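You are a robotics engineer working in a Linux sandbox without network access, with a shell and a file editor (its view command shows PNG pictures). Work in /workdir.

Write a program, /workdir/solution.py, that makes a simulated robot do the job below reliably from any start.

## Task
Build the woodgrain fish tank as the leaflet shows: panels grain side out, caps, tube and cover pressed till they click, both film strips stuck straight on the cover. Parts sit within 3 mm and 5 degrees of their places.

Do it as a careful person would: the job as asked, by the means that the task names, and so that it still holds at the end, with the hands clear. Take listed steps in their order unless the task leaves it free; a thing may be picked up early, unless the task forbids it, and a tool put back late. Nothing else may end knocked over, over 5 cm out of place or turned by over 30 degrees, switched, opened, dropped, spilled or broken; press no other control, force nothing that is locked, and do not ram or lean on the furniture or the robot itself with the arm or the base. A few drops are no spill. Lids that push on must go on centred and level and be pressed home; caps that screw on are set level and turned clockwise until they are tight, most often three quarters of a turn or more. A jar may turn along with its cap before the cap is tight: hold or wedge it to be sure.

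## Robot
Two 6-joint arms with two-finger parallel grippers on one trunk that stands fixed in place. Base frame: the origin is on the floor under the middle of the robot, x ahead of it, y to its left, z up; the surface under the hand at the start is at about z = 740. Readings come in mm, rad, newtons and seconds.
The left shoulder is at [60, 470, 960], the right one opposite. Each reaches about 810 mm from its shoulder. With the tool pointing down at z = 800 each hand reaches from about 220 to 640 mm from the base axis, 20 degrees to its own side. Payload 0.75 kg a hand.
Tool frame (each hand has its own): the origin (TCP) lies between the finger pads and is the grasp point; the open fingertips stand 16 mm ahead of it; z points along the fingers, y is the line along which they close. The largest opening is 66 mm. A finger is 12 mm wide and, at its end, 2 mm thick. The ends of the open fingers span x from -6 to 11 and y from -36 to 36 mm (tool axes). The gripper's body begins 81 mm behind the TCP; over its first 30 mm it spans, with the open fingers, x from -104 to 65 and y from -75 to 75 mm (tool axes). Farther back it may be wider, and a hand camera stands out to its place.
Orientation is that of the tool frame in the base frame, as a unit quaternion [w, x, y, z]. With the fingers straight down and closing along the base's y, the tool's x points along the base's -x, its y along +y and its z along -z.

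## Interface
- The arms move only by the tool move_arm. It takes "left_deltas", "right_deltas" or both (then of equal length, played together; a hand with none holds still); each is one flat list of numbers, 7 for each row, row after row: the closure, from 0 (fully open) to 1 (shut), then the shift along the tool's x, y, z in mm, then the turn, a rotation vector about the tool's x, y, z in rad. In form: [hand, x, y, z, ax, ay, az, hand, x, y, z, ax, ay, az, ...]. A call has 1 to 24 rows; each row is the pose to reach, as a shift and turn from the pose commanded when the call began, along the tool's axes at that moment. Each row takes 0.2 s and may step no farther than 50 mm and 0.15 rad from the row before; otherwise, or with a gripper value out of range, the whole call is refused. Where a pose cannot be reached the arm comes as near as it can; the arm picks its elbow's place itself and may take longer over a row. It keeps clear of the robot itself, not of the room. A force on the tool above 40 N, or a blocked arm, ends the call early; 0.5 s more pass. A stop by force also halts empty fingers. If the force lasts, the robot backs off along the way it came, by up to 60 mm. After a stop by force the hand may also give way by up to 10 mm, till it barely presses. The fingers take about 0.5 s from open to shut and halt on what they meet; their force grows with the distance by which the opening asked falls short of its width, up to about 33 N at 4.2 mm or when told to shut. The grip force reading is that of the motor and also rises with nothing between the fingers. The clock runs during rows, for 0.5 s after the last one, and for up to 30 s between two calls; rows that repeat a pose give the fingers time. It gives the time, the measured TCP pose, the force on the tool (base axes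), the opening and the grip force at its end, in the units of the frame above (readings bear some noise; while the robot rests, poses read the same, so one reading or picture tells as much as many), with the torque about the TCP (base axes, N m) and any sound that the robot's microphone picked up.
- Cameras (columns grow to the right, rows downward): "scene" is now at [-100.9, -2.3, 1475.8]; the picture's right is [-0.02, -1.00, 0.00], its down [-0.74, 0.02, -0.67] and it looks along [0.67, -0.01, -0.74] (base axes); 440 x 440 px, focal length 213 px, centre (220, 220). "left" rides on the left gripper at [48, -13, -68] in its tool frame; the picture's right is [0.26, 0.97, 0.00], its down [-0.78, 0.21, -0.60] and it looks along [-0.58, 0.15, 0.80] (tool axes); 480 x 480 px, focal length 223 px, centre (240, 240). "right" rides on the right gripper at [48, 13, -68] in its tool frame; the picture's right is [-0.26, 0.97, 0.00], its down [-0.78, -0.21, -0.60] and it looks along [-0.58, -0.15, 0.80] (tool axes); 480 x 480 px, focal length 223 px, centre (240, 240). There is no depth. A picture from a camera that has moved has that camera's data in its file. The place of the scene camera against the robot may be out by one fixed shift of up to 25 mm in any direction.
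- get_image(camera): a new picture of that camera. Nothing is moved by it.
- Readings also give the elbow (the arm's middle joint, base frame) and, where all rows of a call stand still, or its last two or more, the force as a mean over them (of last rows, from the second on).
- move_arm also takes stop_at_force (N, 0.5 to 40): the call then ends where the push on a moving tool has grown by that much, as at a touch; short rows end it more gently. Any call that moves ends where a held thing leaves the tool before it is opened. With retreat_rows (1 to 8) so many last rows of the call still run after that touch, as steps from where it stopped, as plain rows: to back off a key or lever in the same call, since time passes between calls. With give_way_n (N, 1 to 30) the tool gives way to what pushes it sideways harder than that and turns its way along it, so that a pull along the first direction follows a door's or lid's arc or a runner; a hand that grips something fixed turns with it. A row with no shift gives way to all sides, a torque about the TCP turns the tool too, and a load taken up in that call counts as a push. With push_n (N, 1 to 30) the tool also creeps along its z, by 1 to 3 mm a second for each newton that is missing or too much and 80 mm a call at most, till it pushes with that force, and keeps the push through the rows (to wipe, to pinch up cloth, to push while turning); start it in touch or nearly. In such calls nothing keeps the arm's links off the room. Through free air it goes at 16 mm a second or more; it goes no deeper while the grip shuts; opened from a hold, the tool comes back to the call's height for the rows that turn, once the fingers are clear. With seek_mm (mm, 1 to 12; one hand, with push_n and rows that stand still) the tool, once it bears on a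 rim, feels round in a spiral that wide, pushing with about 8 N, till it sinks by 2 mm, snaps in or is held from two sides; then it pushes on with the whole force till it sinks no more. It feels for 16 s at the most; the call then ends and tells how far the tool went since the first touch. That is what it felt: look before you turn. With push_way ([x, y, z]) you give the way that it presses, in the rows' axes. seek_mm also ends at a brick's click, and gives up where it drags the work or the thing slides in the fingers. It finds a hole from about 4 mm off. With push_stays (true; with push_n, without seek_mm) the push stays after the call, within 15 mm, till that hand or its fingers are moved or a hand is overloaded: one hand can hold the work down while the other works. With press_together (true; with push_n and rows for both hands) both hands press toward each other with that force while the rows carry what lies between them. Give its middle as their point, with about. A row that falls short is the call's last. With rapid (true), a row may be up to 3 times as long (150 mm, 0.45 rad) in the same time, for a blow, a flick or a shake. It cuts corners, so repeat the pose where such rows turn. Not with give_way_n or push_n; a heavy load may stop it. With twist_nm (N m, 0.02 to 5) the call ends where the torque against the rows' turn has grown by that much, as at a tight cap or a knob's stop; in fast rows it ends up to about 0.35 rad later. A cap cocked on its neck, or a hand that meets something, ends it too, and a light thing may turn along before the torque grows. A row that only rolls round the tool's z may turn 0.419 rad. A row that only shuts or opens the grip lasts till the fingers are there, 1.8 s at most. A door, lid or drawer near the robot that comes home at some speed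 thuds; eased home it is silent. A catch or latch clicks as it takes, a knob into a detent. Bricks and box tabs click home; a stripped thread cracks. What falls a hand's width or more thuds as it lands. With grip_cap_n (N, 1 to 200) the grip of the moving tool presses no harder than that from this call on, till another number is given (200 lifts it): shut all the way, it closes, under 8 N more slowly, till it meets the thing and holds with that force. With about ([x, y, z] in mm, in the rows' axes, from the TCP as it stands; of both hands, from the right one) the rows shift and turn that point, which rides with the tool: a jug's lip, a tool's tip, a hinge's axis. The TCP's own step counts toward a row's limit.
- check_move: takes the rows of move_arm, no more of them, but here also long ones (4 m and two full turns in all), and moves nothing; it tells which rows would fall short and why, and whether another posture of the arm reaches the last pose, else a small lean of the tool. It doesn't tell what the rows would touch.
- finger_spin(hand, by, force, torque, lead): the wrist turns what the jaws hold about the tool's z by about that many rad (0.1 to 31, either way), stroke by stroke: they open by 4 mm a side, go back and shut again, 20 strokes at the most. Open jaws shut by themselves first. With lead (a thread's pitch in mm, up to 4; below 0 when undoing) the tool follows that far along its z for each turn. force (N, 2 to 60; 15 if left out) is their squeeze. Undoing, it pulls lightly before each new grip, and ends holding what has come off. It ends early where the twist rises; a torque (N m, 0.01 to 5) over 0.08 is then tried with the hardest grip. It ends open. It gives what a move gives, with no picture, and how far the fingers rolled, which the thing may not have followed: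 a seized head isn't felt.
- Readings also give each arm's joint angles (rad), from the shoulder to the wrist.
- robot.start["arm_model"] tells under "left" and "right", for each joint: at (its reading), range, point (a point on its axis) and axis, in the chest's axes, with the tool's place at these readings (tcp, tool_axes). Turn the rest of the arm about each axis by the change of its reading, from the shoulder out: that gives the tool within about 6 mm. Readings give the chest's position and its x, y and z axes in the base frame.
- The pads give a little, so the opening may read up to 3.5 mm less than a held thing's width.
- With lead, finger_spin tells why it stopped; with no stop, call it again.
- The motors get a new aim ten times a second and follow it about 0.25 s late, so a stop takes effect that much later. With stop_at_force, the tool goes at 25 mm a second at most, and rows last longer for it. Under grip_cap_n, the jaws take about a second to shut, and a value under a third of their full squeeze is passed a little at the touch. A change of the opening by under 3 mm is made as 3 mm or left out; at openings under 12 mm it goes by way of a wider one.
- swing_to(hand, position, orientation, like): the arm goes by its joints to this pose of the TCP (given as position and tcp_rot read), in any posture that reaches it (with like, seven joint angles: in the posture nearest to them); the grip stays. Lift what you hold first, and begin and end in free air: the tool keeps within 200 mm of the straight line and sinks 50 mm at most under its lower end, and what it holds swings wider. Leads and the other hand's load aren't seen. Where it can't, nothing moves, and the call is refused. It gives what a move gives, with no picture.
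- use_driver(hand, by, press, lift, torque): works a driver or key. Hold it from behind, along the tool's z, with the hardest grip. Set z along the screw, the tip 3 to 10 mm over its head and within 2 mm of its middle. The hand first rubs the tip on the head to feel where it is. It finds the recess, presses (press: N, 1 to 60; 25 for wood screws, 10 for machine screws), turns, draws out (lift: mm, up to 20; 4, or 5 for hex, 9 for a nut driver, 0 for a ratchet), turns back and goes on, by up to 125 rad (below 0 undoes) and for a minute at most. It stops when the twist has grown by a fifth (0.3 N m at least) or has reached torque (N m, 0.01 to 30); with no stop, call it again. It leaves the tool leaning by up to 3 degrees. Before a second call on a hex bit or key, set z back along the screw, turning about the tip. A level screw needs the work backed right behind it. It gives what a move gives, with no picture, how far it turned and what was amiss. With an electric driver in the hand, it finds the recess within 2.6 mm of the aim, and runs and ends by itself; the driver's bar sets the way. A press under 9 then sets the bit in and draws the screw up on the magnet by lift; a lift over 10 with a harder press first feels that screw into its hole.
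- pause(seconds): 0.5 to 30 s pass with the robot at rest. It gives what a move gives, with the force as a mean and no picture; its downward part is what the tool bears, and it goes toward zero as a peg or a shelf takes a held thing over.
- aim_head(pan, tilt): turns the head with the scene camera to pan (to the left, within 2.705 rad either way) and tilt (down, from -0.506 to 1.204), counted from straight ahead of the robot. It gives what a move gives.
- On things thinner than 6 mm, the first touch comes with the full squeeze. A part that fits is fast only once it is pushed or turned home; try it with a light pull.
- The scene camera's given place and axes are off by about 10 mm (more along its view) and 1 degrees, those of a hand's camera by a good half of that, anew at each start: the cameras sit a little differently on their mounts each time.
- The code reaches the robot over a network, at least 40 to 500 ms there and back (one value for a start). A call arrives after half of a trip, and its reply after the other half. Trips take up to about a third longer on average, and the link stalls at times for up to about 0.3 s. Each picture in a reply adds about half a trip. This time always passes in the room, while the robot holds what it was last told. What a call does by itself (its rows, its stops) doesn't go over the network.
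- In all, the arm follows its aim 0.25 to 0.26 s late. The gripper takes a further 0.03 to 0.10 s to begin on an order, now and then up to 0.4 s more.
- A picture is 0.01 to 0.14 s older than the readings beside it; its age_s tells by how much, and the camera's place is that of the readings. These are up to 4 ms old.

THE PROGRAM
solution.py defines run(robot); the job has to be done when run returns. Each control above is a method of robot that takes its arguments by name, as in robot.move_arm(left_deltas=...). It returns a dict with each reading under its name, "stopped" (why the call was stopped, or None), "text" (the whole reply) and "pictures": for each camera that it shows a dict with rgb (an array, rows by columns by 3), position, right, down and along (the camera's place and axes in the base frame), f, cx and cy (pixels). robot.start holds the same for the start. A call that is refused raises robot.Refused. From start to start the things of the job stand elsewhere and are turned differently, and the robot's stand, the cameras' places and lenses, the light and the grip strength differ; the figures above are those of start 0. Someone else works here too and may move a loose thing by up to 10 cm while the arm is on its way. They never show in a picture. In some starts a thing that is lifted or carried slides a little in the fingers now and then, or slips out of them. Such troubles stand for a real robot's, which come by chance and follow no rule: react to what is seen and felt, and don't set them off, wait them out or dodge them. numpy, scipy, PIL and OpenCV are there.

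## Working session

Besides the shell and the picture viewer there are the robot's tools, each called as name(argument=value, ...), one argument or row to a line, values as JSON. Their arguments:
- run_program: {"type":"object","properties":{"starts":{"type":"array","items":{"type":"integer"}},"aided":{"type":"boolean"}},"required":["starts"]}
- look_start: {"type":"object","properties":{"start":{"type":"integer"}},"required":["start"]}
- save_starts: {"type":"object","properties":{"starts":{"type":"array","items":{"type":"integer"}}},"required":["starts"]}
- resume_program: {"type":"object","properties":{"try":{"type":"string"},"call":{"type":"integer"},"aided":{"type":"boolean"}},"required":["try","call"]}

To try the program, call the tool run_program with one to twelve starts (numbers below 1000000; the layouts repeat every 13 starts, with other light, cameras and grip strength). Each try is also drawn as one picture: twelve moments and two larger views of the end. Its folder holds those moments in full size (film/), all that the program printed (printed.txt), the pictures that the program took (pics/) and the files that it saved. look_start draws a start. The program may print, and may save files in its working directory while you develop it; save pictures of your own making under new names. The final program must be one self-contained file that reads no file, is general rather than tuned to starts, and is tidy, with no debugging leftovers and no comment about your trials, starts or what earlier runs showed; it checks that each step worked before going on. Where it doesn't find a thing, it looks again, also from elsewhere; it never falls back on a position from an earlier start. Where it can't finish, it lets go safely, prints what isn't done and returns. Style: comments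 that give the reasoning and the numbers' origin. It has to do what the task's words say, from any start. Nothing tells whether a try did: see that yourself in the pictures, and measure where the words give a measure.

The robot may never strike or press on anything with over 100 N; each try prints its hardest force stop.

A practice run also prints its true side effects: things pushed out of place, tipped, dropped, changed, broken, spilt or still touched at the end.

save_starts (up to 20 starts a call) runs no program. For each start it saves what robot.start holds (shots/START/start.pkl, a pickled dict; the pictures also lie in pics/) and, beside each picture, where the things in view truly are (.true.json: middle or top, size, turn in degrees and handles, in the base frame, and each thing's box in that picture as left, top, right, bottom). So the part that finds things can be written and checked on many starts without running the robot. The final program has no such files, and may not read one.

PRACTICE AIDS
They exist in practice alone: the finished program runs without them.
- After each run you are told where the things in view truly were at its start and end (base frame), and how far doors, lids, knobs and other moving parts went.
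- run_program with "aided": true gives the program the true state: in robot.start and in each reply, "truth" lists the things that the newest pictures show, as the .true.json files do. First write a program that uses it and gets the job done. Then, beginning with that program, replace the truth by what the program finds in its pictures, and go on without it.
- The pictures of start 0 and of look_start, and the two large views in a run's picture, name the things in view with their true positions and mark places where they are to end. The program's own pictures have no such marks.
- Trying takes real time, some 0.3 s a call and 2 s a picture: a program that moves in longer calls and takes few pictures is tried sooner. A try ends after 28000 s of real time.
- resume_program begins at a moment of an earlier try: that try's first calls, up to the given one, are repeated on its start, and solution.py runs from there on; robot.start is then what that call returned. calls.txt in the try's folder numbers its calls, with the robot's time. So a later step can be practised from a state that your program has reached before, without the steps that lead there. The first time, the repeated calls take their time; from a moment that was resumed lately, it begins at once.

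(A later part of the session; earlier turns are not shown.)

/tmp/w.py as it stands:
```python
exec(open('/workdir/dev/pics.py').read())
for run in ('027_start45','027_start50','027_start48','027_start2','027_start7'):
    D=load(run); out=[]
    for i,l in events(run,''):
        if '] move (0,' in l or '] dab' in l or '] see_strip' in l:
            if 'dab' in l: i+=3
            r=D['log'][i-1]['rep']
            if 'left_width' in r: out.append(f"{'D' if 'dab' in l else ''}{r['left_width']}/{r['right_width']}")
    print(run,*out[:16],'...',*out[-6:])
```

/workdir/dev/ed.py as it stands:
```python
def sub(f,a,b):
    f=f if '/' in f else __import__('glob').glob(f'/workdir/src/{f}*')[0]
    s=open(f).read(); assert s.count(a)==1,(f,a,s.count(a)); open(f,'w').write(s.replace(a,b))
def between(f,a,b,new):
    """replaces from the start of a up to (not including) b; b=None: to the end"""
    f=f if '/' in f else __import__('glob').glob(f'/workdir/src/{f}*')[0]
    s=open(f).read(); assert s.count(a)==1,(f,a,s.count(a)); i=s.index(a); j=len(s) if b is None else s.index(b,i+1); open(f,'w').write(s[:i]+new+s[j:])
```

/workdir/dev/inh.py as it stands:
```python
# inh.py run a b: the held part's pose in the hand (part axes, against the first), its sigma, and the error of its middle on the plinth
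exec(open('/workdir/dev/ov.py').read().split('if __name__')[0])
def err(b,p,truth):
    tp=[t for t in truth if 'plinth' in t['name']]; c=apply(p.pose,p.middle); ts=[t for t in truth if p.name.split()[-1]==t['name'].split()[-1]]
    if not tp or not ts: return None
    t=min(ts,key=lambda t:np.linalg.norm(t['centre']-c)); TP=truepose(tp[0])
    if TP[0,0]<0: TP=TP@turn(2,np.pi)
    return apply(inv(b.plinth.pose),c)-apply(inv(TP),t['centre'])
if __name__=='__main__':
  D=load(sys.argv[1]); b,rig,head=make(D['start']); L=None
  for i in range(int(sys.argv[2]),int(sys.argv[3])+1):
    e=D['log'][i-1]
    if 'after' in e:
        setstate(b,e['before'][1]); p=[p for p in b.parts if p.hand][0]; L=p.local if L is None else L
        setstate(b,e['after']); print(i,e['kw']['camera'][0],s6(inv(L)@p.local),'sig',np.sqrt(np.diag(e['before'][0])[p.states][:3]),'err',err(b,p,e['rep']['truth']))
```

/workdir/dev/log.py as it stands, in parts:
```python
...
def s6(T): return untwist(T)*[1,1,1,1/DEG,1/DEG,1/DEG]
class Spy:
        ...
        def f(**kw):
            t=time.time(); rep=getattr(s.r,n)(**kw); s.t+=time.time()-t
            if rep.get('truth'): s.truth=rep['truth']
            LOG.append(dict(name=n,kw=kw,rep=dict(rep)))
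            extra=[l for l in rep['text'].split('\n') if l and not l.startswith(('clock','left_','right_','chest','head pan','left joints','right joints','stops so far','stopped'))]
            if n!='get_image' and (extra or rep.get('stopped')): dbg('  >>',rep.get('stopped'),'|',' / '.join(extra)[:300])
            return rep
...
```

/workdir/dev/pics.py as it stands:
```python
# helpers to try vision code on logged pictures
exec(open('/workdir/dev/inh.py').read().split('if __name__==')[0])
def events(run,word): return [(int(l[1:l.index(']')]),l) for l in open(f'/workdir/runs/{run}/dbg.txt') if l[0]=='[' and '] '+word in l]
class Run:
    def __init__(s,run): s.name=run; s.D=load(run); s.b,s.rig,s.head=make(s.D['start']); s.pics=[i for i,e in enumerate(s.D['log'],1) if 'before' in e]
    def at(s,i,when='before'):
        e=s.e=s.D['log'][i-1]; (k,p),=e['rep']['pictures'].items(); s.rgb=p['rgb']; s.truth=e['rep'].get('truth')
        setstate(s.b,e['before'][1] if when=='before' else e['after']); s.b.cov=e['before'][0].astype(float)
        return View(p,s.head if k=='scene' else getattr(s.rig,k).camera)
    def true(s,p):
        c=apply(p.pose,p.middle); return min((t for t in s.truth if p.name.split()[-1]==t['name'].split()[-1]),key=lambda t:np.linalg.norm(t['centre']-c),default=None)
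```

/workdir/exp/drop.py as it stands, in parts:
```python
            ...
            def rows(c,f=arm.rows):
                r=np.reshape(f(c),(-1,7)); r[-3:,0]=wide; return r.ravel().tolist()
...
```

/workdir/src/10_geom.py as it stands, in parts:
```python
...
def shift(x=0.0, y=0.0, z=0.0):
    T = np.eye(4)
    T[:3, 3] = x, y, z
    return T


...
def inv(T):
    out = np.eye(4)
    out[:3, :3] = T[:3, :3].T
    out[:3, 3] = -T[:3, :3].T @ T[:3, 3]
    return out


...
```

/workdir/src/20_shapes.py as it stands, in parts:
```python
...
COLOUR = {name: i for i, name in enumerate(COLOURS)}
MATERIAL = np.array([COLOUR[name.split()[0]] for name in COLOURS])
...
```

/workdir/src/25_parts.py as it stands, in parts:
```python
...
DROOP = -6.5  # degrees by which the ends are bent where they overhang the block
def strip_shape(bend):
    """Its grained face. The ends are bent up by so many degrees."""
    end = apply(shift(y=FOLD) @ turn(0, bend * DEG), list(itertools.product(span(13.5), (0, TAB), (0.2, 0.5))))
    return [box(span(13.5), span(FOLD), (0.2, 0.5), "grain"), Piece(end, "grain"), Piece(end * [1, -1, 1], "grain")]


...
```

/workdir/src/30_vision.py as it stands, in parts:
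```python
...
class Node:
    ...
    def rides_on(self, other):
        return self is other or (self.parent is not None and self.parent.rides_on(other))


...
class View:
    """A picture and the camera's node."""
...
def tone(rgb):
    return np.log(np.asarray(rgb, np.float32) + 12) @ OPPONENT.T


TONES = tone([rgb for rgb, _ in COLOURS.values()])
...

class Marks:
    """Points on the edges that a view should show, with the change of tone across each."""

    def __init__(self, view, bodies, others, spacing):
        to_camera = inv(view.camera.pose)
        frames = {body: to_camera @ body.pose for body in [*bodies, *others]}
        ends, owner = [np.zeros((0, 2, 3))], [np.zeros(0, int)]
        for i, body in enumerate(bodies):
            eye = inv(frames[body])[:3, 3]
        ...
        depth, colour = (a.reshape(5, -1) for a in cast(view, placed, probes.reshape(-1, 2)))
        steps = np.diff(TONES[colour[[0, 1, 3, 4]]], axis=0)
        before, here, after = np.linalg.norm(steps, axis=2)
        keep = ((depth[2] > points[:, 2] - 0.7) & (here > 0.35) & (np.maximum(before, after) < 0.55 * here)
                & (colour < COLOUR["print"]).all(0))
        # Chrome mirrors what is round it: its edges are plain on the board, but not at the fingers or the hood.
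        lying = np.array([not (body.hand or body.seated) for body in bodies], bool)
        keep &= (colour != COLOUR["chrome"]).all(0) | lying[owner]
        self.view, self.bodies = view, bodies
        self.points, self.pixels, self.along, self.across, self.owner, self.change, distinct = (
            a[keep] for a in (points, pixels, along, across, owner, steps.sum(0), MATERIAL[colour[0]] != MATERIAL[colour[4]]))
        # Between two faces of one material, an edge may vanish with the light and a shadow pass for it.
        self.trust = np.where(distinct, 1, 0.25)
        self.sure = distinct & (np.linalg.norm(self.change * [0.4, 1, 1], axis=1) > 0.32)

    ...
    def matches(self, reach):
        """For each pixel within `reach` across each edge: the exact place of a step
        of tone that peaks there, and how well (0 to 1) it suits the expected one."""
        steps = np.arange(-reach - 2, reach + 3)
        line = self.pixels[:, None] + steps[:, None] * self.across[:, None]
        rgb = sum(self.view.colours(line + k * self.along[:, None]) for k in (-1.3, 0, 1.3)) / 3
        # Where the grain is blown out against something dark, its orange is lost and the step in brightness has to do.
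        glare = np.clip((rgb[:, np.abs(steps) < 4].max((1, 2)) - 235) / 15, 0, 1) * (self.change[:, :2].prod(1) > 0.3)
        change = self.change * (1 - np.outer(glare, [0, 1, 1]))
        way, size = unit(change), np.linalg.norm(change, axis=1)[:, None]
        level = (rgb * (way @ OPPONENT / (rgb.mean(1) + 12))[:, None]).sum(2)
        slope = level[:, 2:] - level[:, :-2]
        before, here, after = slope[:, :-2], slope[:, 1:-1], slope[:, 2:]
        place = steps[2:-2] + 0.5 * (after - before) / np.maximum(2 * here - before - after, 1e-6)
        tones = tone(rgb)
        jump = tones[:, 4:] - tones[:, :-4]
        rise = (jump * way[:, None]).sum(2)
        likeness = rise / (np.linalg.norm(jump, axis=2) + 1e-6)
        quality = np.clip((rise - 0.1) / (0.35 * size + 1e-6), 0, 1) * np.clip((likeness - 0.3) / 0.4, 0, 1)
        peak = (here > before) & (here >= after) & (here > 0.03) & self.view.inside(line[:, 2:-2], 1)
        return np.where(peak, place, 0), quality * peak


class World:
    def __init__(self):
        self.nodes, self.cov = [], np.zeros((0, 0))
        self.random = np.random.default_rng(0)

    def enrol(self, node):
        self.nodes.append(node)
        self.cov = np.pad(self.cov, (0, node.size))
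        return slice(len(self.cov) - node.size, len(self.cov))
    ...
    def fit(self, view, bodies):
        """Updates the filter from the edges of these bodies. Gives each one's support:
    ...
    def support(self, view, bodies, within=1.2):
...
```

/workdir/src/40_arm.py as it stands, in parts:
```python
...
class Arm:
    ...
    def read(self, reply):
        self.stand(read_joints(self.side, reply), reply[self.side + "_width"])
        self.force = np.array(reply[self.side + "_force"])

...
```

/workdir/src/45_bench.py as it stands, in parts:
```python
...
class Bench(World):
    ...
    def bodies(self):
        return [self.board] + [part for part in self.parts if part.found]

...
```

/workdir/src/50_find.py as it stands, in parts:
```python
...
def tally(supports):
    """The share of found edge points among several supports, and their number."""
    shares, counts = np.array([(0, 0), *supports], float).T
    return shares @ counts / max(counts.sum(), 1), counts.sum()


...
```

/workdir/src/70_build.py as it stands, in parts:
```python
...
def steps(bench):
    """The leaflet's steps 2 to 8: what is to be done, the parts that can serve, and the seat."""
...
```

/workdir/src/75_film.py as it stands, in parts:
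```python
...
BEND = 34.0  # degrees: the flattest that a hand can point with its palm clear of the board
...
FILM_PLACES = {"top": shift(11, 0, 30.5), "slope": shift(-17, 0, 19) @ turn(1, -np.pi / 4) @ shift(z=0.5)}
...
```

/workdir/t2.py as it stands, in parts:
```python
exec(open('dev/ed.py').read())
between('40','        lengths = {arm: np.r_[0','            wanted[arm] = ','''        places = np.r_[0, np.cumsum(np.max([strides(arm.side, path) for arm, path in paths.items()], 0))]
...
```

View /workdir/v/a.png

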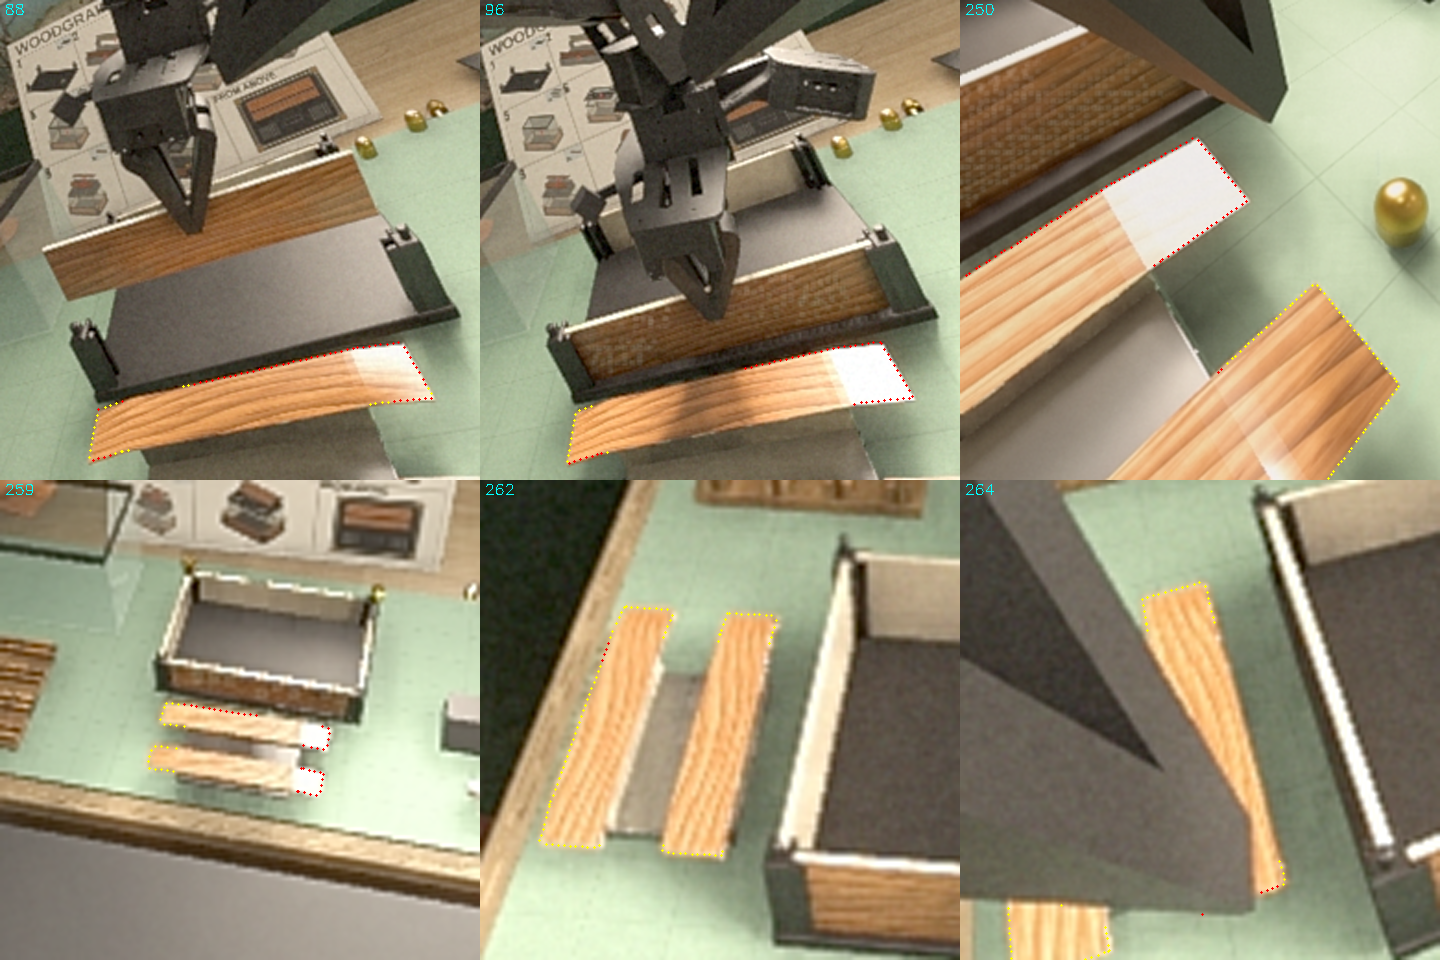

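```bash
cd /workdir; sed -n 1,45p src/20_shapes.py; grep -n "GRAIN\b" src/*.py | cut -c1-150; cat dev/glare.py | cut -c1-220
```

```text
# ----------------------------------------------------------------------------
# Shapes: every thing is a few convex pieces, which serve both to predict its
# edges in a picture and to keep the hands off it.
# ----------------------------------------------------------------------------

# Each surface's median RGB in pictures balanced on the board, and the spread of its hue.
COLOURS = {
    "table": ((175, 153, 106), 0.1), "board": ((145, 180, 140), 0.1),
    "dark": ((80, 79, 70), 0.1), "dark side": ((33, 34, 28), 0.15),
    "grain": ((220, 150, 90), 0.25), "grain side": ((100, 66, 33), 0.3),
    "pale": ((230, 218, 177), 0.08), "pale side": ((125, 116, 88), 0.08),
    "wood": ((110, 84, 55), 0.2), "white": ((212, 214, 197), 0.1), "silver": ((195, 203, 188), 0.08),
    "gold": ((112, 104, 40), 0.28), "chrome": ((140, 143, 130), 0.1),
    # Against these two no edge is sought: it couldn't be told from their own.
    "print": ((212, 214, 197), 0.1), "unknown": ((128, 128, 128), 9.0),
}
COLOUR = {name: i for i, name in enumerate(COLOURS)}
MATERIAL = np.array([COLOUR[name.split()[0]] for name in COLOURS])


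class Piece:
    """A convex solid. `paint` names its colour, or does so for a face's normal. The light comes from
    above, so that may be a pair: the colour of a face while it looks up, and a darker one otherwise."""

    def __init__(self, points, paint, creases=False, edges=True, glass=False):
        hull = ConvexHull(np.asarray(points, float))
        planes, face = np.unique(hull.equations.round(4) + 0.0, axis=0, return_inverse=True)
        self.points, self.triangles = hull.points[hull.vertices], hull.points[hull.simplices]
        self.normals, self.offsets = planes[:, :3], planes[:, 3]
        self.colours = np.array([[COLOUR[name] for name in np.broadcast_to(paint(n) if callable(paint) else paint, 2)]
                                 for n in self.normals])
        self.creases, self.glass = creases, glass
        found = [(*np.delete(hull.simplices[i], k), face[i], face[j])
                 for i, others in enumerate(hull.neighbors) for k, j in enumerate(others)
                 if edges and not glass and i < j and face[i] != face[j]]
        found = np.array(found, int).reshape(-1, 4)
        self.ends, self.faces = hull.points[found[:, :2]], found[:, 2:]


def box(xs, ys, zs, paint, bevel=0.0, **options):
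    corners = np.array(list(itertools.product(xs, ys, zs)), float)
    if bevel:
        inward = bevel * np.sign(corners.mean(0) - corners)
        corners = np.vstack([corners + inward * (1 - axis) for axis in np.eye(3)])
    return Piece(corners, paint, **options)
src/20_shapes.py:70:BLACK, GRAIN, PALE = ((name, name + " side") for name in ("dark", "grain", "pale"))
src/25_parts.py:81:    return [box(span(2), span(length / 2), (0, 40), lambda normal: GRAIN if normal[0] < -0.5 else PALE, creases=True)]
# glare.py runs..: replays the see_strip looks with and without the allowance for glare
exec(open('/workdir/dev/pics.py').read())
_m=Marks.matches
def variant(k,lo=235,chan=0):
    def matches(self,reach):
        near=self.view.colours(self.pixels[:,None]+np.arange(-3,4)[:,None]*self.across[:,None])
        level=near.max((1,2)) if chan==0 else np.sort(near,2)[...,1].max(1)
        glare=np.clip((level-lo)/15,0,1)
        old=self.change; self.change=old*(1-k*glare[:,None]*[0,1,1])
        try: return _m(self,reach)
        finally: self.change=old
    return matches
V={'old':_m,'k.7':variant(.7),'k1':variant(1),'mid':variant(.8,190,1)}
if __name__=='__main__':
  for run in sys.argv[1:]:
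    R=Run(run); b=R.b
    for i,l in events(run,'see_strip'):
        out=[]
        for name,f in V.items():
            Marks.matches=f; sup=[]
            v=R.at(i-1); strip=[s for s in b.strips if s.parent is b.cover]; strip=max(strip,key=lambda s:np.trace(b.cov[s.states,s.states]))
            flat=np.allclose(np.sqrt(np.diag(b.cov[strip.states,strip.states]))[1],2)
            for s in b.strips: s.pieces=strip_shape(DROOP if s.parent is not b.cover else BEND if s is strip and not flat else 0)
            for p in b.parts: p.seated=p is not b.plinth and p.rides_on(b.plinth)
            for j in (i-1,i):
                (k,p),=R.D['log'][j-1]['rep']['pictures'].items(); v=View(p,getattr(R.rig,k).camera)
                sup.append(b.fit(v,[f for a in R.rig.arms for f in a.fingers]+b.bodies())[strip])
            P=min(FILM_PLACES.values(),key=lambda P:np.linalg.norm(s6(inv(P)@strip.local))); m=s6(inv(P)@strip.local)
            out.append(f'{name} {tally(sup)[0]:.2f} x{m[0]:5.1f} yaw{m[5]:5.1f}')
        T=R.D['log'][i-1]['rep']['truth']; c=[t for t in T if 'cover' in t['name']]; t=R.true(strip) if R.truth else None
        tx=''
        if c and t: c=c[0]; d=turn(2,(c['yaw']+90)*DEG)[:3,:3].T@np.subtract(t['centre'],c['centre']); tx=f"true x {d[0]:.1f} yaw {(t['yaw']-c['yaw']+45)%90-45:.0f}"
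        print(run,i,' | '.join(out),tx,flush=True)
```

```bash
cd /workdir; cp src/30_vision.py /tmp/30_old.py; python3 - <<'E'
exec(open('dev/ed.py').read())
sub('30','''        self.view, self.bodies = view, bodies
        self.points, self.pixels, self.along, self.across, self.owner, self.change, distinct = (
            a[keep] for a in (points, pixels, along, across, owner, steps.sum(0), MATERIAL[colour[0]] != MATERIAL[colour[4]]))
''','''        self.view, self.bodies, sides = view, bodies, colour[[0, 4]][:, keep]
        self.points, self.pixels, self.along, self.across, self.owner, self.change = (
            a[keep] for a in (points, pixels, along, across, owner, steps.sum(0)))
        self.grain = [-1, 1] @ (sides == COLOUR["grain"])  # on which side of the edge it lies, or 0
        distinct = MATERIAL[sides[0]] != MATERIAL[sides[1]]
''')
sub('30','''        # Where the grain is blown out against something dark, its orange is lost and the step in brightness has to do.
        glare = np.clip((rgb[:, np.abs(steps) < 4].max((1, 2)) - 235) / 15, 0, 1) * (self.change[:, :2].prod(1) > 0.3)
        change = self.change * (1 - np.outer(glare, [0, 1, 1]))
''','''        # Glare bleaches the grain, up to white. Where it is that bright, the tone 3 pixels in is the one to expect.
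        inner = rgb[np.arange(len(rgb)), reach + 2 + 3 * self.grain]
        glare = np.clip((inner[:, 0] - 200) / 20, 0, 1) * (inner[:, 0] > inner[:, 1] - 8)
        change = self.change + (self.grain * glare)[:, None] * (tone(inner) - TONES[COLOUR["grain"]])
''')
E
cat > dev/glare2.py <<'E'
# glare2.py runs..: strips' support on the block in all pictures, and see_strip replays, old code against new
exec(open('/workdir/dev/pics.py').read())
NEW=Marks; s=open('/tmp/30_old.py').read(); exec(s[s.index('class Marks'):s.index('class World')]); OLD=Marks
for run in sys.argv[1:]:
    R=Run(run); b=R.b; first=events(run,'===== 15')[0][0]; rows=[]
    for i in [p for p in R.pics if 8<p<first][::2]:
        v=R.at(i,'after'); row=[]
        for st in b.strips:
            if not st.found or st.local[2,3]<20: continue
            r=[]
            for Marks in (OLD,NEW):
                a=b.support(v,[st])[st]; L=st.local; st.local=L@shift(9,9); f=b.support(v,[st])[st]; st.local=L; r+=[*a,f[0]]
            if r[1]>20: rows.append(r)
    X=np.array(rows); print(run,len(X),'old mean %.2f low %d false %.2f | new mean %.2f low %d false %.2f'%(X[:,0].mean(),(X[:,0]<.5).sum(),X[:,2].mean(),X[:,3].mean(),(X[:,3]<.5).sum(),X[:,5].mean()),end=' || ')
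    for i,l in events(run,'see_strip'):
        out=[]
        for Marks in (OLD,NEW):
            sup=[]; v=R.at(i-1); strip=[s for s in b.strips if s.parent is b.cover]; strip=max(strip,key=lambda s:np.trace(b.cov[s.states,s.states]))
            flat=np.allclose(np.sqrt(np.diag(b.cov[strip.states,strip.states]))[1],2)
            for s in b.strips: s.pieces=strip_shape(DROOP if s.parent is not b.cover else BEND if s is strip and not flat else 0)
            for p in b.parts: p.seated=p is not b.plinth and p.rides_on(b.plinth)
            for j in (i-1,i):
                (k,p),=R.D['log'][j-1]['rep']['pictures'].items(); v=View(p,getattr(R.rig,k).camera)
                sup.append(b.fit(v,[f for a in R.rig.arms for f in a.fingers]+b.bodies())[strip])
            P=min(FILM_PLACES.values(),key=lambda P:np.linalg.norm(s6(inv(P)@strip.local))); out.append((tally(sup)[0],s6(inv(P)@strip.local)[0]))
        print('%.2f>%.2f(%.1f)'%(out[0][0],out[1][0],out[1][1]-out[0][1]),end=' ')
    print(flush=True)
E
(python dev/glare2.py 044_start174 043_start152 044_start167 044_start169 044_start170 044_start171 > /tmp/g1 2>&1 & python dev/glare2.py 044_start172 044_start173 044_start175 044_start176 043_start158 043_start161 > /tmp/g2 2>&1; wait); cat /tmp/g1 /tmp/g2
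```

```text
044_start174 24 old mean 0.91 low 0 false 0.03 | new mean 0.92 low 0 false 0.03 || 0.58>0.56(0.5) 0.72>0.82(-0.2) 
043_start152 34 old mean 0.84 low 1 false 0.03 | new mean 0.90 low 1 false 0.03 || 0.49>0.57(0.2) 0.78>0.90(-0.1) 0.94>0.85(-0.1) 0.66>0.62(-0.5) 0.70>0.71(-0.4) 0.70>0.68(-0.3) 0.75>0.68(-0.7) 0.83>0.99(-0.1) 
044_start167 42 old mean 0.93 low 0 false 0.02 | new mean 0.94 low 0 false 0.02 || 0.80>0.83(-0.0) 0.87>0.80(-0.2) 0.90>0.90(-0.0) 0.69>0.67(0.2) 0.75>0.71(-0.0) 1.00>1.00(0.0) 
044_start169 37 old mean 0.87 low 0 false 0.01 | new mean 0.90 low 0 false 0.02 || 0.64>0.70(0.3) 0.85>0.74(-0.1) 0.96>0.83(-0.6) 0.76>0.83(-0.1) 0.73>0.71(-0.0) 0.99>0.96(0.3) 
044_start170 56 old mean 0.92 low 0 false 0.02 | new mean 0.95 low 0 false 0.02 || 0.67>0.69(-0.1) 0.73>0.70(-0.1) 0.72>0.76(-0.3) 0.72>0.76(-0.3) 0.83>0.77(-0.2) 0.98>0.98(-0.2) 
044_start171 45 old mean 0.92 low 0 false 0.01 | new mean 0.93 low 0 false 0.01 || 0.77>0.74(0.4) 0.75>0.69(-0.2) 0.90>0.80(-0.3) 0.84>0.62(0.4) 0.80>0.76(-0.1) 0.99>0.99(0.1) 
044_start172 44 old mean 0.93 low 0 false 0.01 | new mean 0.95 low 0 false 0.01 || 0.46>0.69(0.3) 0.88>0.88(-0.2) 0.98>0.98(-0.6) 0.83>0.77(0.0) 0.74>0.71(0.0) 0.97>0.96(0.0) 
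044_start173 44 old mean 0.90 low 3 false 0.02 | new mean 0.91 low 2 false 0.01 || 0.79>0.77(-0.0) 0.81>0.80(-0.1) 0.97>0.92(-0.2) 0.90>0.90(0.0) 0.77>0.78(0.0) 0.76>0.74(-0.0) 
044_start175 46 old mean 0.91 low 0 false 0.01 | new mean 0.92 low 0 false 0.01 || 0.71>0.81(-0.1) 0.83>0.77(-0.2) 0.96>0.97(-0.2) 0.83>0.79(-0.1) 0.91>0.91(-0.0) 1.00>1.00(0.1) 
044_start176 41 old mean 0.96 low 0 false 0.01 | new mean 0.97 low 0 false 0.01 || 0.86>0.90(0.3) 0.77>0.78(-0.1) 0.99>1.00(-0.0) 0.81>0.81(0.1) 0.73>0.73(-0.0) 0.91>0.89(-0.1) 
043_start158 62 old mean 0.93 low 2 false 0.01 | new mean 0.96 low 0 false 0.01 || 0.75>0.80(0.0) 0.74>0.81(0.1) 0.71>0.70(-0.1) 0.81>0.79(-0.1) 0.85>0.80(0.1) 1.00>1.00(-0.0) 
043_start161 39 old mean 0.93 low 0 false 0.01 | new mean 0.95 low 0 false 0.01 || 0.76>0.73(-0.0) 0.74>0.72(-0.2) 1.00>1.00(-0.0) 0.59>0.61(-0.2) 0.68>0.70(0.1) 1.00>1.00(-0.0) 
```

```bash
cd /workdir; ls; ls bak | tail -5; wc -l src/*.py; cat src/50_find.py
```

```text
bak
dev
exp
pics
runs
shots
solution.py
src
start0
t.py
t2.py
tr.py
v
16.tgz
17.tgz
18.tgz
19.tgz
final_039.py
   150 src/10_geom.py
    72 src/20_shapes.py
   138 src/25_parts.py
   384 src/30_vision.py
   228 src/40_arm.py
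   184 src/45_bench.py
   242 src/50_find.py
   249 src/55_plan.py
   182 src/60_skills.py
   175 src/65_handle.py
   325 src/70_build.py
   263 src/75_film.py
    43 src/80_job.py
  2635 total
# ----------------------------------------------------------------------------
# Finding things anew, by colour. This gives a pose to a few millimetres, near
# enough for the edges to take over.
# ----------------------------------------------------------------------------

CAST, GLARE = 0.4, 0.06  # how far a hue may be shifted by a camera's colour cast, and by the light's angle


def likeness(tones, colour, slack=0.0):
    """From 0 to 1. Shade and glare change a surface's brightness by a factor of about 1.6."""
    miss = tones - TONES[colour]
    return np.exp(-0.5 * ((miss[..., 0] / 0.5) ** 2 + (miss[..., 1:] ** 2).sum(-1) / (SPREADS[colour] + slack) ** 2))


def find_board(bench, view):
    """The board is the green rectangle of its size on the table (z = 740 by the task)."""
    cell, height = 5.0, 740 - TABLE
    x, y = np.meshgrid(np.arange(100, 900, cell), np.arange(-750, 750, cell), indexing="ij")
    size = np.rint(2 * BOARD / cell).astype(int)

    def within(values, more):
        return ndimage.uniform_filter(values, size + more) * np.prod(size + more)

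    options = []
    for yaw in np.arange(-15, 16, 1.5) * DEG:
        frame = shift(500, 0, height) @ turn(2, yaw) @ shift(-500)
        tones = tone(view.colours(view.pixels(apply(inv(view.camera.pose) @ frame, np.stack([x, y, 0 * x], -1)))))
        green = likeness(tones, COLOUR["board"], CAST) - likeness(tones, COLOUR["table"], CAST)
        # The rim counts most: the middle is covered with things, and the table shows all round.
        score = 2 * within(green, 0) - 0.8 * within(green, -12) - within(green, 10)
        best = np.unravel_index(score.argmax(), score.shape)
        options.append((score[best], frame @ shift(x[best], y[best])))
    bench.board.put(None, max(options, key=lambda option: option[0])[1], [30, 30, 4, 0.2, 0.2, 2])


class Sight:
    """A view kept for later, pinned to the board, with what the known things should show in it."""

    STEP = 2

    def __init__(self, bench, view):
        self.view = copy.copy(view)
        self.view.camera = next(bench.viewpoints)
        self.view.camera.put(view.camera, np.eye(4), np.zeros(6))
        self.view.camera.hand_to(bench.board)
        self.view.hands = [(piece, inv(view.camera.pose) @ body.pose)
                           for body in bench.solids() if body.hand for piece in body.pieces]
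        self.grid = np.stack(np.meshgrid(*[np.arange(0.0, view.size, self.STEP)] * 2), -1)
        self.predict(bench)
        tones = tone(view.colours(self.grid))
        plain = np.isfinite(self.depth) & np.isin(self.colour, [COLOUR["board"], COLOUR["table"]])
        self.tones = tones - np.median((tones - TONES[self.colour])[plain], 0)

    def predict(self, bench):
        self.eye = self.view.camera.local  # copied, as the filter gives that viewpoint to a later sight
        self.depth, self.colour = np.full(self.grid.shape[:2], np.inf), np.zeros(self.grid.shape[:2], int)
        self.draw(self.view.hands)
        for body in bench.solids():
            if not body.hand:
                self.add(body)

    def add(self, body):
        self.draw([(piece, inv(self.view.camera.pose) @ body.pose) for piece in body.pieces])

    def draw(self, placed):
        depth, colour = (a.reshape(self.depth.shape) for a in cast(self.view, placed, self.grid.reshape(-1, 2)))
        self.depth, self.colour = np.minimum(depth, self.depth), np.where(depth < self.depth, colour, self.colour)

    def votes(self, colours):
        """Per pixel: 1 for one of these colours that no known thing accounts for, -0.5 for any other."""
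        match = np.max([likeness(self.tones, colour, GLARE) for colour in colours], 0)
        known = np.maximum(likeness(self.tones, self.colour, GLARE), likeness(self.tones, COLOUR["table"], GLARE))
        return np.where(match > 0.08, match > 2 * known, -0.5)

    def gather(self, votes, points, radius):
        """The votes for points (in the board's frame) on a thing of that radius. Hidden points
        get none, and a thing that would be under 24 pixels across gets fewer."""
        points = apply(inv(self.eye), points)
        pixels, depth = self.view.pixels(points), np.maximum(points[..., 2], 1)
        u, v = np.moveaxis(np.clip(np.rint(pixels / self.STEP), 0, len(votes) - 1).astype(int), -1, 0)
        weight = np.minimum(radius * self.view.f / depth / 12, 1) ** 3
        return votes[v, u] * weight * (self.view.inside(pixels) & (self.depth[v, u] > depth - 6))


def settle(part, pose):
    """A large thing that reaches over the board's edge tips till it lies as low as it can."""
    if part.small:
        return pose
    x, y, z = apply(pose, part.skin).T
    levers = np.stack([np.ones_like(x), y - pose[1, 3], pose[0, 3] - x], 1)
    rise, about_x, about_y = linprog([1, 0, 0], -levers, z - ground(x, y), bounds=[span(-TABLE), span(0.15), span(0.15)]).x
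    return shift(*pose[:3, 3]) @ twist([0, 0, rise, about_x, about_y, 0]) @ shift(*-pose[:3, 3]) @ pose


class Poll:
    """The votes of all sights on where a part's surface is. Clutter of its colour, like the leaflet's
    foot, was already there when all parts were accounted for; the sights of that time vote against it."""

    def __init__(self, part, sights):
        shown = {body: [piece for piece in body.pieces if not piece.glass] for body in part.group}
        colours = {colour for pieces in shown.values() for piece in pieces for colour in piece.colours.flat} - {COLOUR["unknown"], COLOUR["chrome"]}
        earlier = [] if part.small else part.world.complete_sights
        self.part, self.votes = part, {sight: sight.votes(colours) for sight in sights}
        self.clutter = {sight: np.maximum(sight.votes(colours), 0) * len(sights) / len(earlier) for sight in earlier}
        self.points = np.vstack([apply(inv(part.pose) @ body.pose, skin(pieces, max(part.radius / 12, 3)))
                                 for body, pieces in shown.items()])
        if part.small:  # its outline is blurred into what lies round it, so only its core counts
            self.points = part.middle + 0.65 * (self.points - part.middle)

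    def count(self, ballots, places):
        return sum(sight.gather(votes, places, self.part.radius) for sight, votes in ballots.items())

    def at(self, places):
        return self.count(self.votes, places) - self.count(self.clutter, places)

    def finds_clutter(self, pose):
        now, before = (np.mean(self.count(ballots, apply(pose, self.points))) for ballots in (self.votes, self.clutter))
        return before > 0.4 * max(now, 1)


def likely_poses(poll, last=None):
    """The poses at rest in which the part's surface gathers most votes: for each of the best few places,
    a list of the ways in which it may lie there. It seldom gets over 10 cm from where it last was."""
    part, points = poll.part, poll.points
    cell = float(np.clip(part.radius / 30, 3, 10))
    x, y = np.meshgrid(np.arange(-190, 430, cell), np.arange(-600, 520, cell), indexing="ij")
    floor = part.world.floor(x, y) if part.small else ground(x, y)

    @functools.lru_cache(None)
    def layer(level):
        return poll.at(np.stack([x, y, floor + level * cell], -1)).astype(np.float32)

    rim = int(1.5 * part.radius / cell) + 2
    totals = np.zeros((len(part.rests), *np.add(x.shape, 2 * rim)), np.float32)
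    for rest, total in zip(part.rests, totals):
        for i, j, level in np.rint(apply(rest, points) / cell).astype(int):
            total[rim - i:rim - i + x.shape[0], rim - j:rim - j + x.shape[1]] += layer(level)
    totals = totals[:, rim:-rim, rim:-rim] / len(points)
    best = totals.max(0) - (0 if last is None else np.maximum(np.hypot(x - last[0], y - last[1]) / 100 - 1, 0) / 2)
    for _ in range(4):
        near = np.hypot(x - x.flat[best.argmax()], y - y.flat[best.argmax()]) < 10 + part.radius / 2
        places, scores = np.stack([x[near], y[near], floor[near]], 1), totals[:, near]
        poses = []
        for k in np.argsort(-scores.max(1)):
            pose = shift(*places[scores[k].argmax()]) @ part.rests[k]
            if scores[k].max() > scores.max() - 0.6 and all(np.trace(pose[:3, :3].T @ other[:3, :3]) < 2.6 for other in poses):
                poses.append(pose)
        yield [settle(part, pose) for pose in poses[:9]]
        best[near] = -np.inf


def tumbled_poses(poll, pose):
    """The likeliest poses near this one for a long part that has fallen on or against something. For each
    way in which it may have rolled, a cloud of guesses is drawn ever tighter round those with most votes."""
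    part, options = poll.part, []
    place = shift(*apply(pose, part.middle)) @ turn(2, np.arctan2(-pose[0, 1], pose[1, 1]))
    for end, roll in itertools.product((0, 180), range(0, 360, 15)):
        rolled = turn(2, end * DEG) @ turn(1, roll * DEG) @ shift(*-part.middle)
        points, best = apply(rolled, poll.points[::2]), np.array([[0, 0, 8, 0, 0, 0]] * 10)
        for reach in np.geomspace(15, 1.5, 6):
            jitter = part.world.random.normal(size=(150, 6)) * reach * [1, 1, 0.7, 0.5 * DEG, 0, 0.5 * DEG]
            guesses = np.vstack([best, np.tile(best, (15, 1)) + jitter])
            scores = poll.at(np.array([apply(place @ twist(guess), points) for guess in guesses])).mean(1)
            best = guesses[np.argsort(-scores)[:10]]
        options.append((scores.max(), place @ twist(best.mean(0)) @ rolled))
    return [pose for _, pose in sorted(options, key=lambda option: -option[0])[:12]]


def fallen_pose(part):
    """Where the part would be if it had dropped straight down from where it last was, as back into its holder."""
    room, pose = Room(standing(part.world, part)), part.pose
    fall = next((z for z in range(0, 400, 2) if not room.admits(shift(z=-z) @ pose, part.skin, -1.5)), 2) - 2
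    return inv(part.world.board.pose) @ shift(z=-fall) @ pose


def tally(supports):
    """The share of found edge points among several supports, and their number."""
    shares, counts = np.array([(0, 0), *supports], float).T
    return shares @ counts / max(counts.sum(), 1), counts.sum()


def try_poses(poll, poses):
    """Fits the part's edges from each pose. If the sights bear the best one out, gives the
    evidence for it, the share of its edges that they show, and the filter's state with it."""
    part, results = poll.part, []
    bench, group, saved = part.world, part.group, part.world.save()
    part.mark(True)
    sigmas = [3, 3, 0.7, 0.5, 0.5, 20] if part.small else [5, 5, 3, 2.5, 2.5, 4]
    for pose in poses:
        bench.restore(saved)
        part.put(bench.board, pose, sigmas, inv(pose) @ shift(*apply(pose, part.middle)))
        views = sorted((sight.view for sight in poll.votes), key=lambda view: -len(bench.marks(view, group).owner))
        for view in views[:4]:
            bench.fit(view, group)
        # Only edges that fit to half a pixel tell similar poses apart; in doubt, a thing rather stands than lies.
        (close, _), (share, count) = (tally(support for view in views[:4] for support in bench.support(view, group, within).values())
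                                      for within in (0.55, 1.2))
        results.append((close + 0.05 * pose[2, 2], share, count, bench.save(), views[4:]))
    close, share, count, fitted, unused = max(results, key=lambda result: result[0])
    bench.restore(fitted)
    # The leaflet's pictures can pass for a part, but nothing lies under it.
    leaflet = Room([(piece, shift(z=-20) @ bench.leaflet.pose) for piece in bench.leaflet.pieces])
    result = None
    possible = leaflet.admits(part.pose, part.skin, -5) and not part.doubled
    if share > 0.72 and count > 12 and possible and not poll.finds_clutter(part.local):
        for view in unused:
            bench.fit(view, group)
        result = (close - 0.5) * np.sqrt(count), share, bench.save()
    bench.restore(saved)
    part.mark(False)
    return result


def candidates(poll):
    """Lists of poses to try: under where the part last was, wherever its colour shows, and tumbled about there."""
    part = poll.part
    known = not np.allclose(part.local, np.eye(4))
    firsts = [fallen_pose(part)] if known and not part.small else []
    yield from ([pose] for pose in firsts)
    for poses in likely_poses(poll, apply(inv(part.world.board.pose) @ part.pose, part.middle) if known else None):
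        firsts.append(poses[0])
        yield poses
    yield from (tumbled_poses(poll, pose) for pose in firsts[:3] if known and not part.small)


def find(part, sights):
    """Takes the pose with most evidence, or the first that leaves no doubt."""
    bench, poll, results = part.world, Poll(part, sights), []
    if part is bench.leaflet:
        # It only has to be kept clear of; its colour places it well enough for that.
        part.put(bench.board, next(likely_poses(poll))[0], np.zeros(6))
        results.append((1, 1, bench.save()))
    else:
        for result in filter(None, (try_poses(poll, poses) for poses in candidates(poll))):
            results.append(result)
            if result[1] > 0.9:
                break
    part.mark(bool(results))
    if results:
        bench.restore(max(results, key=lambda result: result[0])[2])
        for sight, body in itertools.product(sights, part.group):
            sight.add(body)
```

```bash
cd /workdir; cat src/25_parts.py; cat /tmp/rf.sh; cat dev/refind.py; cat dev/mk.sh
```

```text
# A thing's frame: the origin under its middle, x away from the robot and y to the
# left when it stands as in the leaflet. Outer sizes are the kit's and the task's;
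# the details were measured in close pictures.

def finger_shape(sign):
    """A finger, from its gripping face: the blade as it looks, its end at its full 2 mm, and the root."""
    blade = [(x, y, 13.5) for x in (-0.4, 9.9) for y in (0.1, 0.4)]
    blade += [(-22, 5.9, -48.1), (-22, 25, -48.1), (19.5, 6.2, -36.1), (19.5, 23.3, -36.1)]
    root = [(x, y, z) for x, z in ((19, -34), (26, -42), (28, -50), (25, -58), (-23, -45), (-25, -90), (18, -90))
            for y in (4.5, 24.5 if z > -40 else 29)]
    return [Piece(np.array(blade) * [1, sign, 1], "dark side"),
            box((-0.4, 9.9), (0, 2 * sign), (0, 13.5), "unknown", glass=True),
            Piece(np.array(root) * [1, sign, 1], "unknown", edges=False)]


def palm_shape(side):
    """The fingers' rail, the motor, the block on the back, the camera and the wrist."""
    blocks = (((-30, 29), span(75), (-118, -81)), ((-27, 30), span(20), (-165, -118)),
              ((-104, -27), span(42), (-152, -100)), ((38, 65), span(12, -14 * SIDE[side]), (-88, -63)))
    return [box(*block, "unknown", edges=False) for block in blocks] + [
        lathe([(44, -235), (44, -150)], "unknown", sides=8, edges=False)]


def forearm_shape():
    """From the wrist back to the elbow."""
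    return [lathe([(42, -FOREARM), (42, 0)], "unknown", sides=8, edges=False)]


BOARD = np.array([170.0, 430.0])  # half sizes of the green board
TABLE = -9.0  # the table's top, from the board's


def board_shape():
    return [box(span(BOARD[0]), span(BOARD[1]), (TABLE, 0), ("board", "table"), creases=True)]


def table_shape():
    """The table, as far as it matters round the board."""
    return [box((-190, 430), (-600, 520), (-50, TABLE), "table", edges=False)]


def platform_shape():
    """What the arms stand on, in the base frame; check_move refuses poses up to x = 182 and z = 836."""
    return [box((-300, 195), span(700), (600, 850), "unknown", glass=True)]


def leaflet_shape():
    """It leans on its stand like a tent."""
    return [Piece([(x, y, z) for x, z in ((-96, 0), (0, 265), (96, 0)) for y in span(210)], "print", edges=False)]


RACK_SLOTS = (-57, -19, 19, 57)


def rack_shape():
    return [box(span(72), span(50), (0, 8), "wood", edges=False)] + [
        box(span(2.5, x + side), span(50), (8, 18), "wood", edges=False) for x in RACK_SLOTS for side in (-5, 5)]


def block_shape():
    return [box(span(40), span(60), (0, 23.5), "unknown", edges=False)]


def rest_shape():
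    return [box(span(18), span(50), (0, 8), "wood", edges=False)] + [
        box(span(4, x), span(4, y), (8, 25), "wood", edges=False) for x in (-13, 13) for y in (-44, 44)]


FOLD, TAB = 66.0, 22.0  # where a film strip's end bends, and its length from there
DROOP = -6.5  # degrees by which the ends are bent where they overhang the block


def strip_shape(bend):
    """Its grained face. The ends are bent up by so many degrees."""
    end = apply(shift(y=FOLD) @ turn(0, bend * DEG), list(itertools.product(span(13.5), (0, TAB), (0.2, 0.5))))
    return [box(span(13.5), span(FOLD), (0.2, 0.5), "grain"), Piece(end, "grain"), Piece(end * [1, -1, 1], "grain")]


def panel_shape(length):
    """The grain faces -x."""
    return [box(span(2), span(length / 2), (0, 40), lambda normal: GRAIN if normal[0] < -0.5 else PALE, creases=True)]


POSTS = [(67.5 * sx, 107.5 * sy) for sx in (1, -1) for sy in (1, -1)]
FLOOR, POST_TOP = 8.0, 48.0


def plinth_shape():
    """A floor and four posts, each with a peg and with two grooves, 6 mm wide and deep."""
    pieces = [box(span(75), span(115), (0, FLOOR), BLACK, 1.0)]
    for x, y in POSTS:
        for xs, ys in ((span(6), span(6)), ((-6, -3), (-12, 6)), ((3, 6), (-12, 6)),
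                       ((-12, 6), (-6, -3)), ((-12, 6), (3, 6))):
            pieces.append(box(x + np.sign(x) * np.array(xs), y + np.sign(y) * np.array(ys),
                              (FLOOR - 1, POST_TOP), BLACK, 1.0))
        pieces.append(lathe([(2.9, 47), (2.9, 55), (2, 56)], BLACK, shift(x, y), 12))
    return pieces


def tank_shape():
    """Only the black rim shows reliably; the glass is there to be kept clear of."""
    walls = [wall for s in (-1, 1) for wall in (((s * 60, s * 57), span(100)), (span(60), (s * 100, s * 97)))]
    return ([box(*wall, (110, 120), "dark side") for wall in walls]
            + [box(*wall, (0, 110), "unknown", glass=True) for wall in walls])


HANDLE, PADS, LAMP = -30.0, 30.0, 35.0  # their places behind the hood's middle


def hood_shape():
    """Lip, plate, handle and reflector; at each end a pad for the cover, a socket and a clip."""
    pieces = [box(span(56), span(96), (0, 5), "dark side", edges=False),
              box(span(62), span(102), (4.2, 9), BLACK, 1.2),
              box(span(5.8, HANDLE), span(21.8), (8, 26.7), BLACK, 1.0),
              box(span(16, PADS), span(66), (8, 9.3), "silver")]
    for s in (-1, 1):
        pieces += [box(span(24, PADS), (s * 69, s * 92), (9, 13), "dark", edges=False),
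                   box(span(11, LAMP), (s * 69, s * 78), (12, 31), ("white", "unknown"), 0.5)]
        pieces += [box(span(2.5, LAMP + x), span(3, s * 58), (8, 25), "unknown", edges=False) for x in span(10.5)]
    return pieces


def cover_shape():
    outline = ((28, 0), (28, 30), (-6, 30), (-28, 8), (-28, 0))
    return [Piece([(x, y, z) for x, z in outline for y in span(95)], BLACK, creases=True)]


def tube_shape():
    """Its origin is the middle of its axis."""
    return [lathe([(radius, first), (radius, last)], paint, turn(0, np.pi / 2), 24)
            for radius, first, last, paint in ((7.75, -58, 58, "white"), (8, 58, 68, "chrome"), (8, -68, -58, "chrome"))]


def cap_shape():
    dome = [(7.6 * np.cos(a), 12 + 7.2 * np.sin(a)) for a in np.array([0, 20, 40, 60, 80]) * DEG]
    return [lathe([(7.1, 0), (7.6, 0.5), *dome], "gold")]


cd /workdir
( python dev/refind.py 038_start119 144 155 short; python dev/refind.py 038_start121 112 122 short; python dev/refind.py 038_start122 450 461 tube ) > /tmp/o1 2>&1 &
( python dev/refind.py 038_start123 166 177 short;  python dev/refind.py 038_start124 59 69 long; python dev/refind.py 038_start125 342 353 tank ) > /tmp/o2 2>&1; wait; cat /tmp/o1 /tmp/o2
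# refind.py run first last name [v]: repeats a search on the logged pictures first..last
exec(open('/workdir/dev/w.py').read())
def gather_sights(R,a,z):
    b=R.b; kept=[]
    for i in [p for p in R.pics if a<=p<=z]:
        v=R.at(i,'after')
        if i==max(p for p in R.pics if p<=z): R.at(i); b.fit(v,b.bodies())
        for arm in R.rig.arms:
            w=next((e['rep'][arm.side+'_width'] for e in R.D['log'][:i][::-1] if 'left_width' in e['rep']),66)
            for limb,fr in zip(arm.limbs,arm.limb_frames(arm.tool.joints,w)): limb.local=fr
        s=Sight(b,v); s.rgb=R.rgb; kept.append((s,s.view.camera.local))
    for s,l in kept: s.view.camera.put(b.board,l,[1,1,1,.1,.1,.1])
    for s,l in kept: s.predict(b)
    return [s for s,_ in kept]
def setup(run,a,z,name):
    R=Run(run); b=R.b
    if a>1:
        old=gather_sights(R,1,events(run,'find hood')[0][0])
        for p in b.parts:
            if not p.found: find(p,old)
        b.complete_sights=old
    sights=gather_sights(R,a,z)
    return R,sights,next(p for p in b.parts if name in p.name and not p.found)
if __name__=='__main__':
    run,a,z,name=sys.argv[1],int(sys.argv[2]),int(sys.argv[3]),sys.argv[4]
    R,sights,part=setup(run,a,z,name); b=R.b
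    _tp=try_poses;_t=tally;Q=[]
    def tally(s): r=_t(s); Q.append(r); return r
    def try_poses(P,poses):
        Q.clear(); t=time.time(); r=_tp(P,poses); part=P.part; pts=apply(poses[0],P.points)
        print(len(poses),r and (round(float(r[0]),1),round(float(r[1]),2)),apply(poses[0],part.middle).round(),f'votes {np.mean(P.count(P.votes,pts)):.2f} - {np.mean(P.count(P.clutter,pts)):.2f}',' '.join(f'{a[0]:.2f},{c[0]:.2f}/{c[1]:.0f}' for a,c in sorted(zip(Q[::2],Q[1::2]),key=lambda x:-x[0][0])[:3]),f'{time.time()-t:.0f}s'); return r
    if len(sys.argv)>5:
        P=Poll(part,sights); row=[]
        for s,v in P.votes.items():
            im=cv2.resize(s.rgb[...,::-1],v.shape[::-1]).astype(float); im[v>0]=im[v>0]*.3+[180,0,180]; im[v==0]=im[v==0]*.6+[100,50,0]; row.append(cv2.resize(im.clip(0,255).astype(np.uint8),(240,240)))
        cv2.imwrite(f'/tmp/row_{run[-3:]}.png',np.hstack(row[:5]))
    t=time.time(); find(part,sights); tr=[t for t in R.truth or [] if name.split()[-1] in t['name']]
    B=np.array([t['centre'] for e in R.D['log'] for t in e['rep'].get('truth') or [] if 'stand' in t['name']][0])-[-68,280,9]
    print(run[-3:],part.found,apply(part.local,part.middle).round(),'x',part.local[:3,0],'y',part.local[:3,1],'true',[((t['centre']-B).astype(int).tolist(),t['tilt']) for t in tr if t['tilt']>6 or len(tr)==1],f'{time.time()-t:.0f}s')
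#!/bin/bash
# mk.sh [experiment file]: development build; mk.sh final: the finished program
cd /workdir
if [ "$1" = final ]; then cat src/*.py > solution.py; else cat src/*.py dev/log.py "$@" > solution.py; echo 'run=spied(run)' >> solution.py; fi
python3 -c "compile(open('solution.py').read(),'solution.py','exec')" && wc -l solution.py
```

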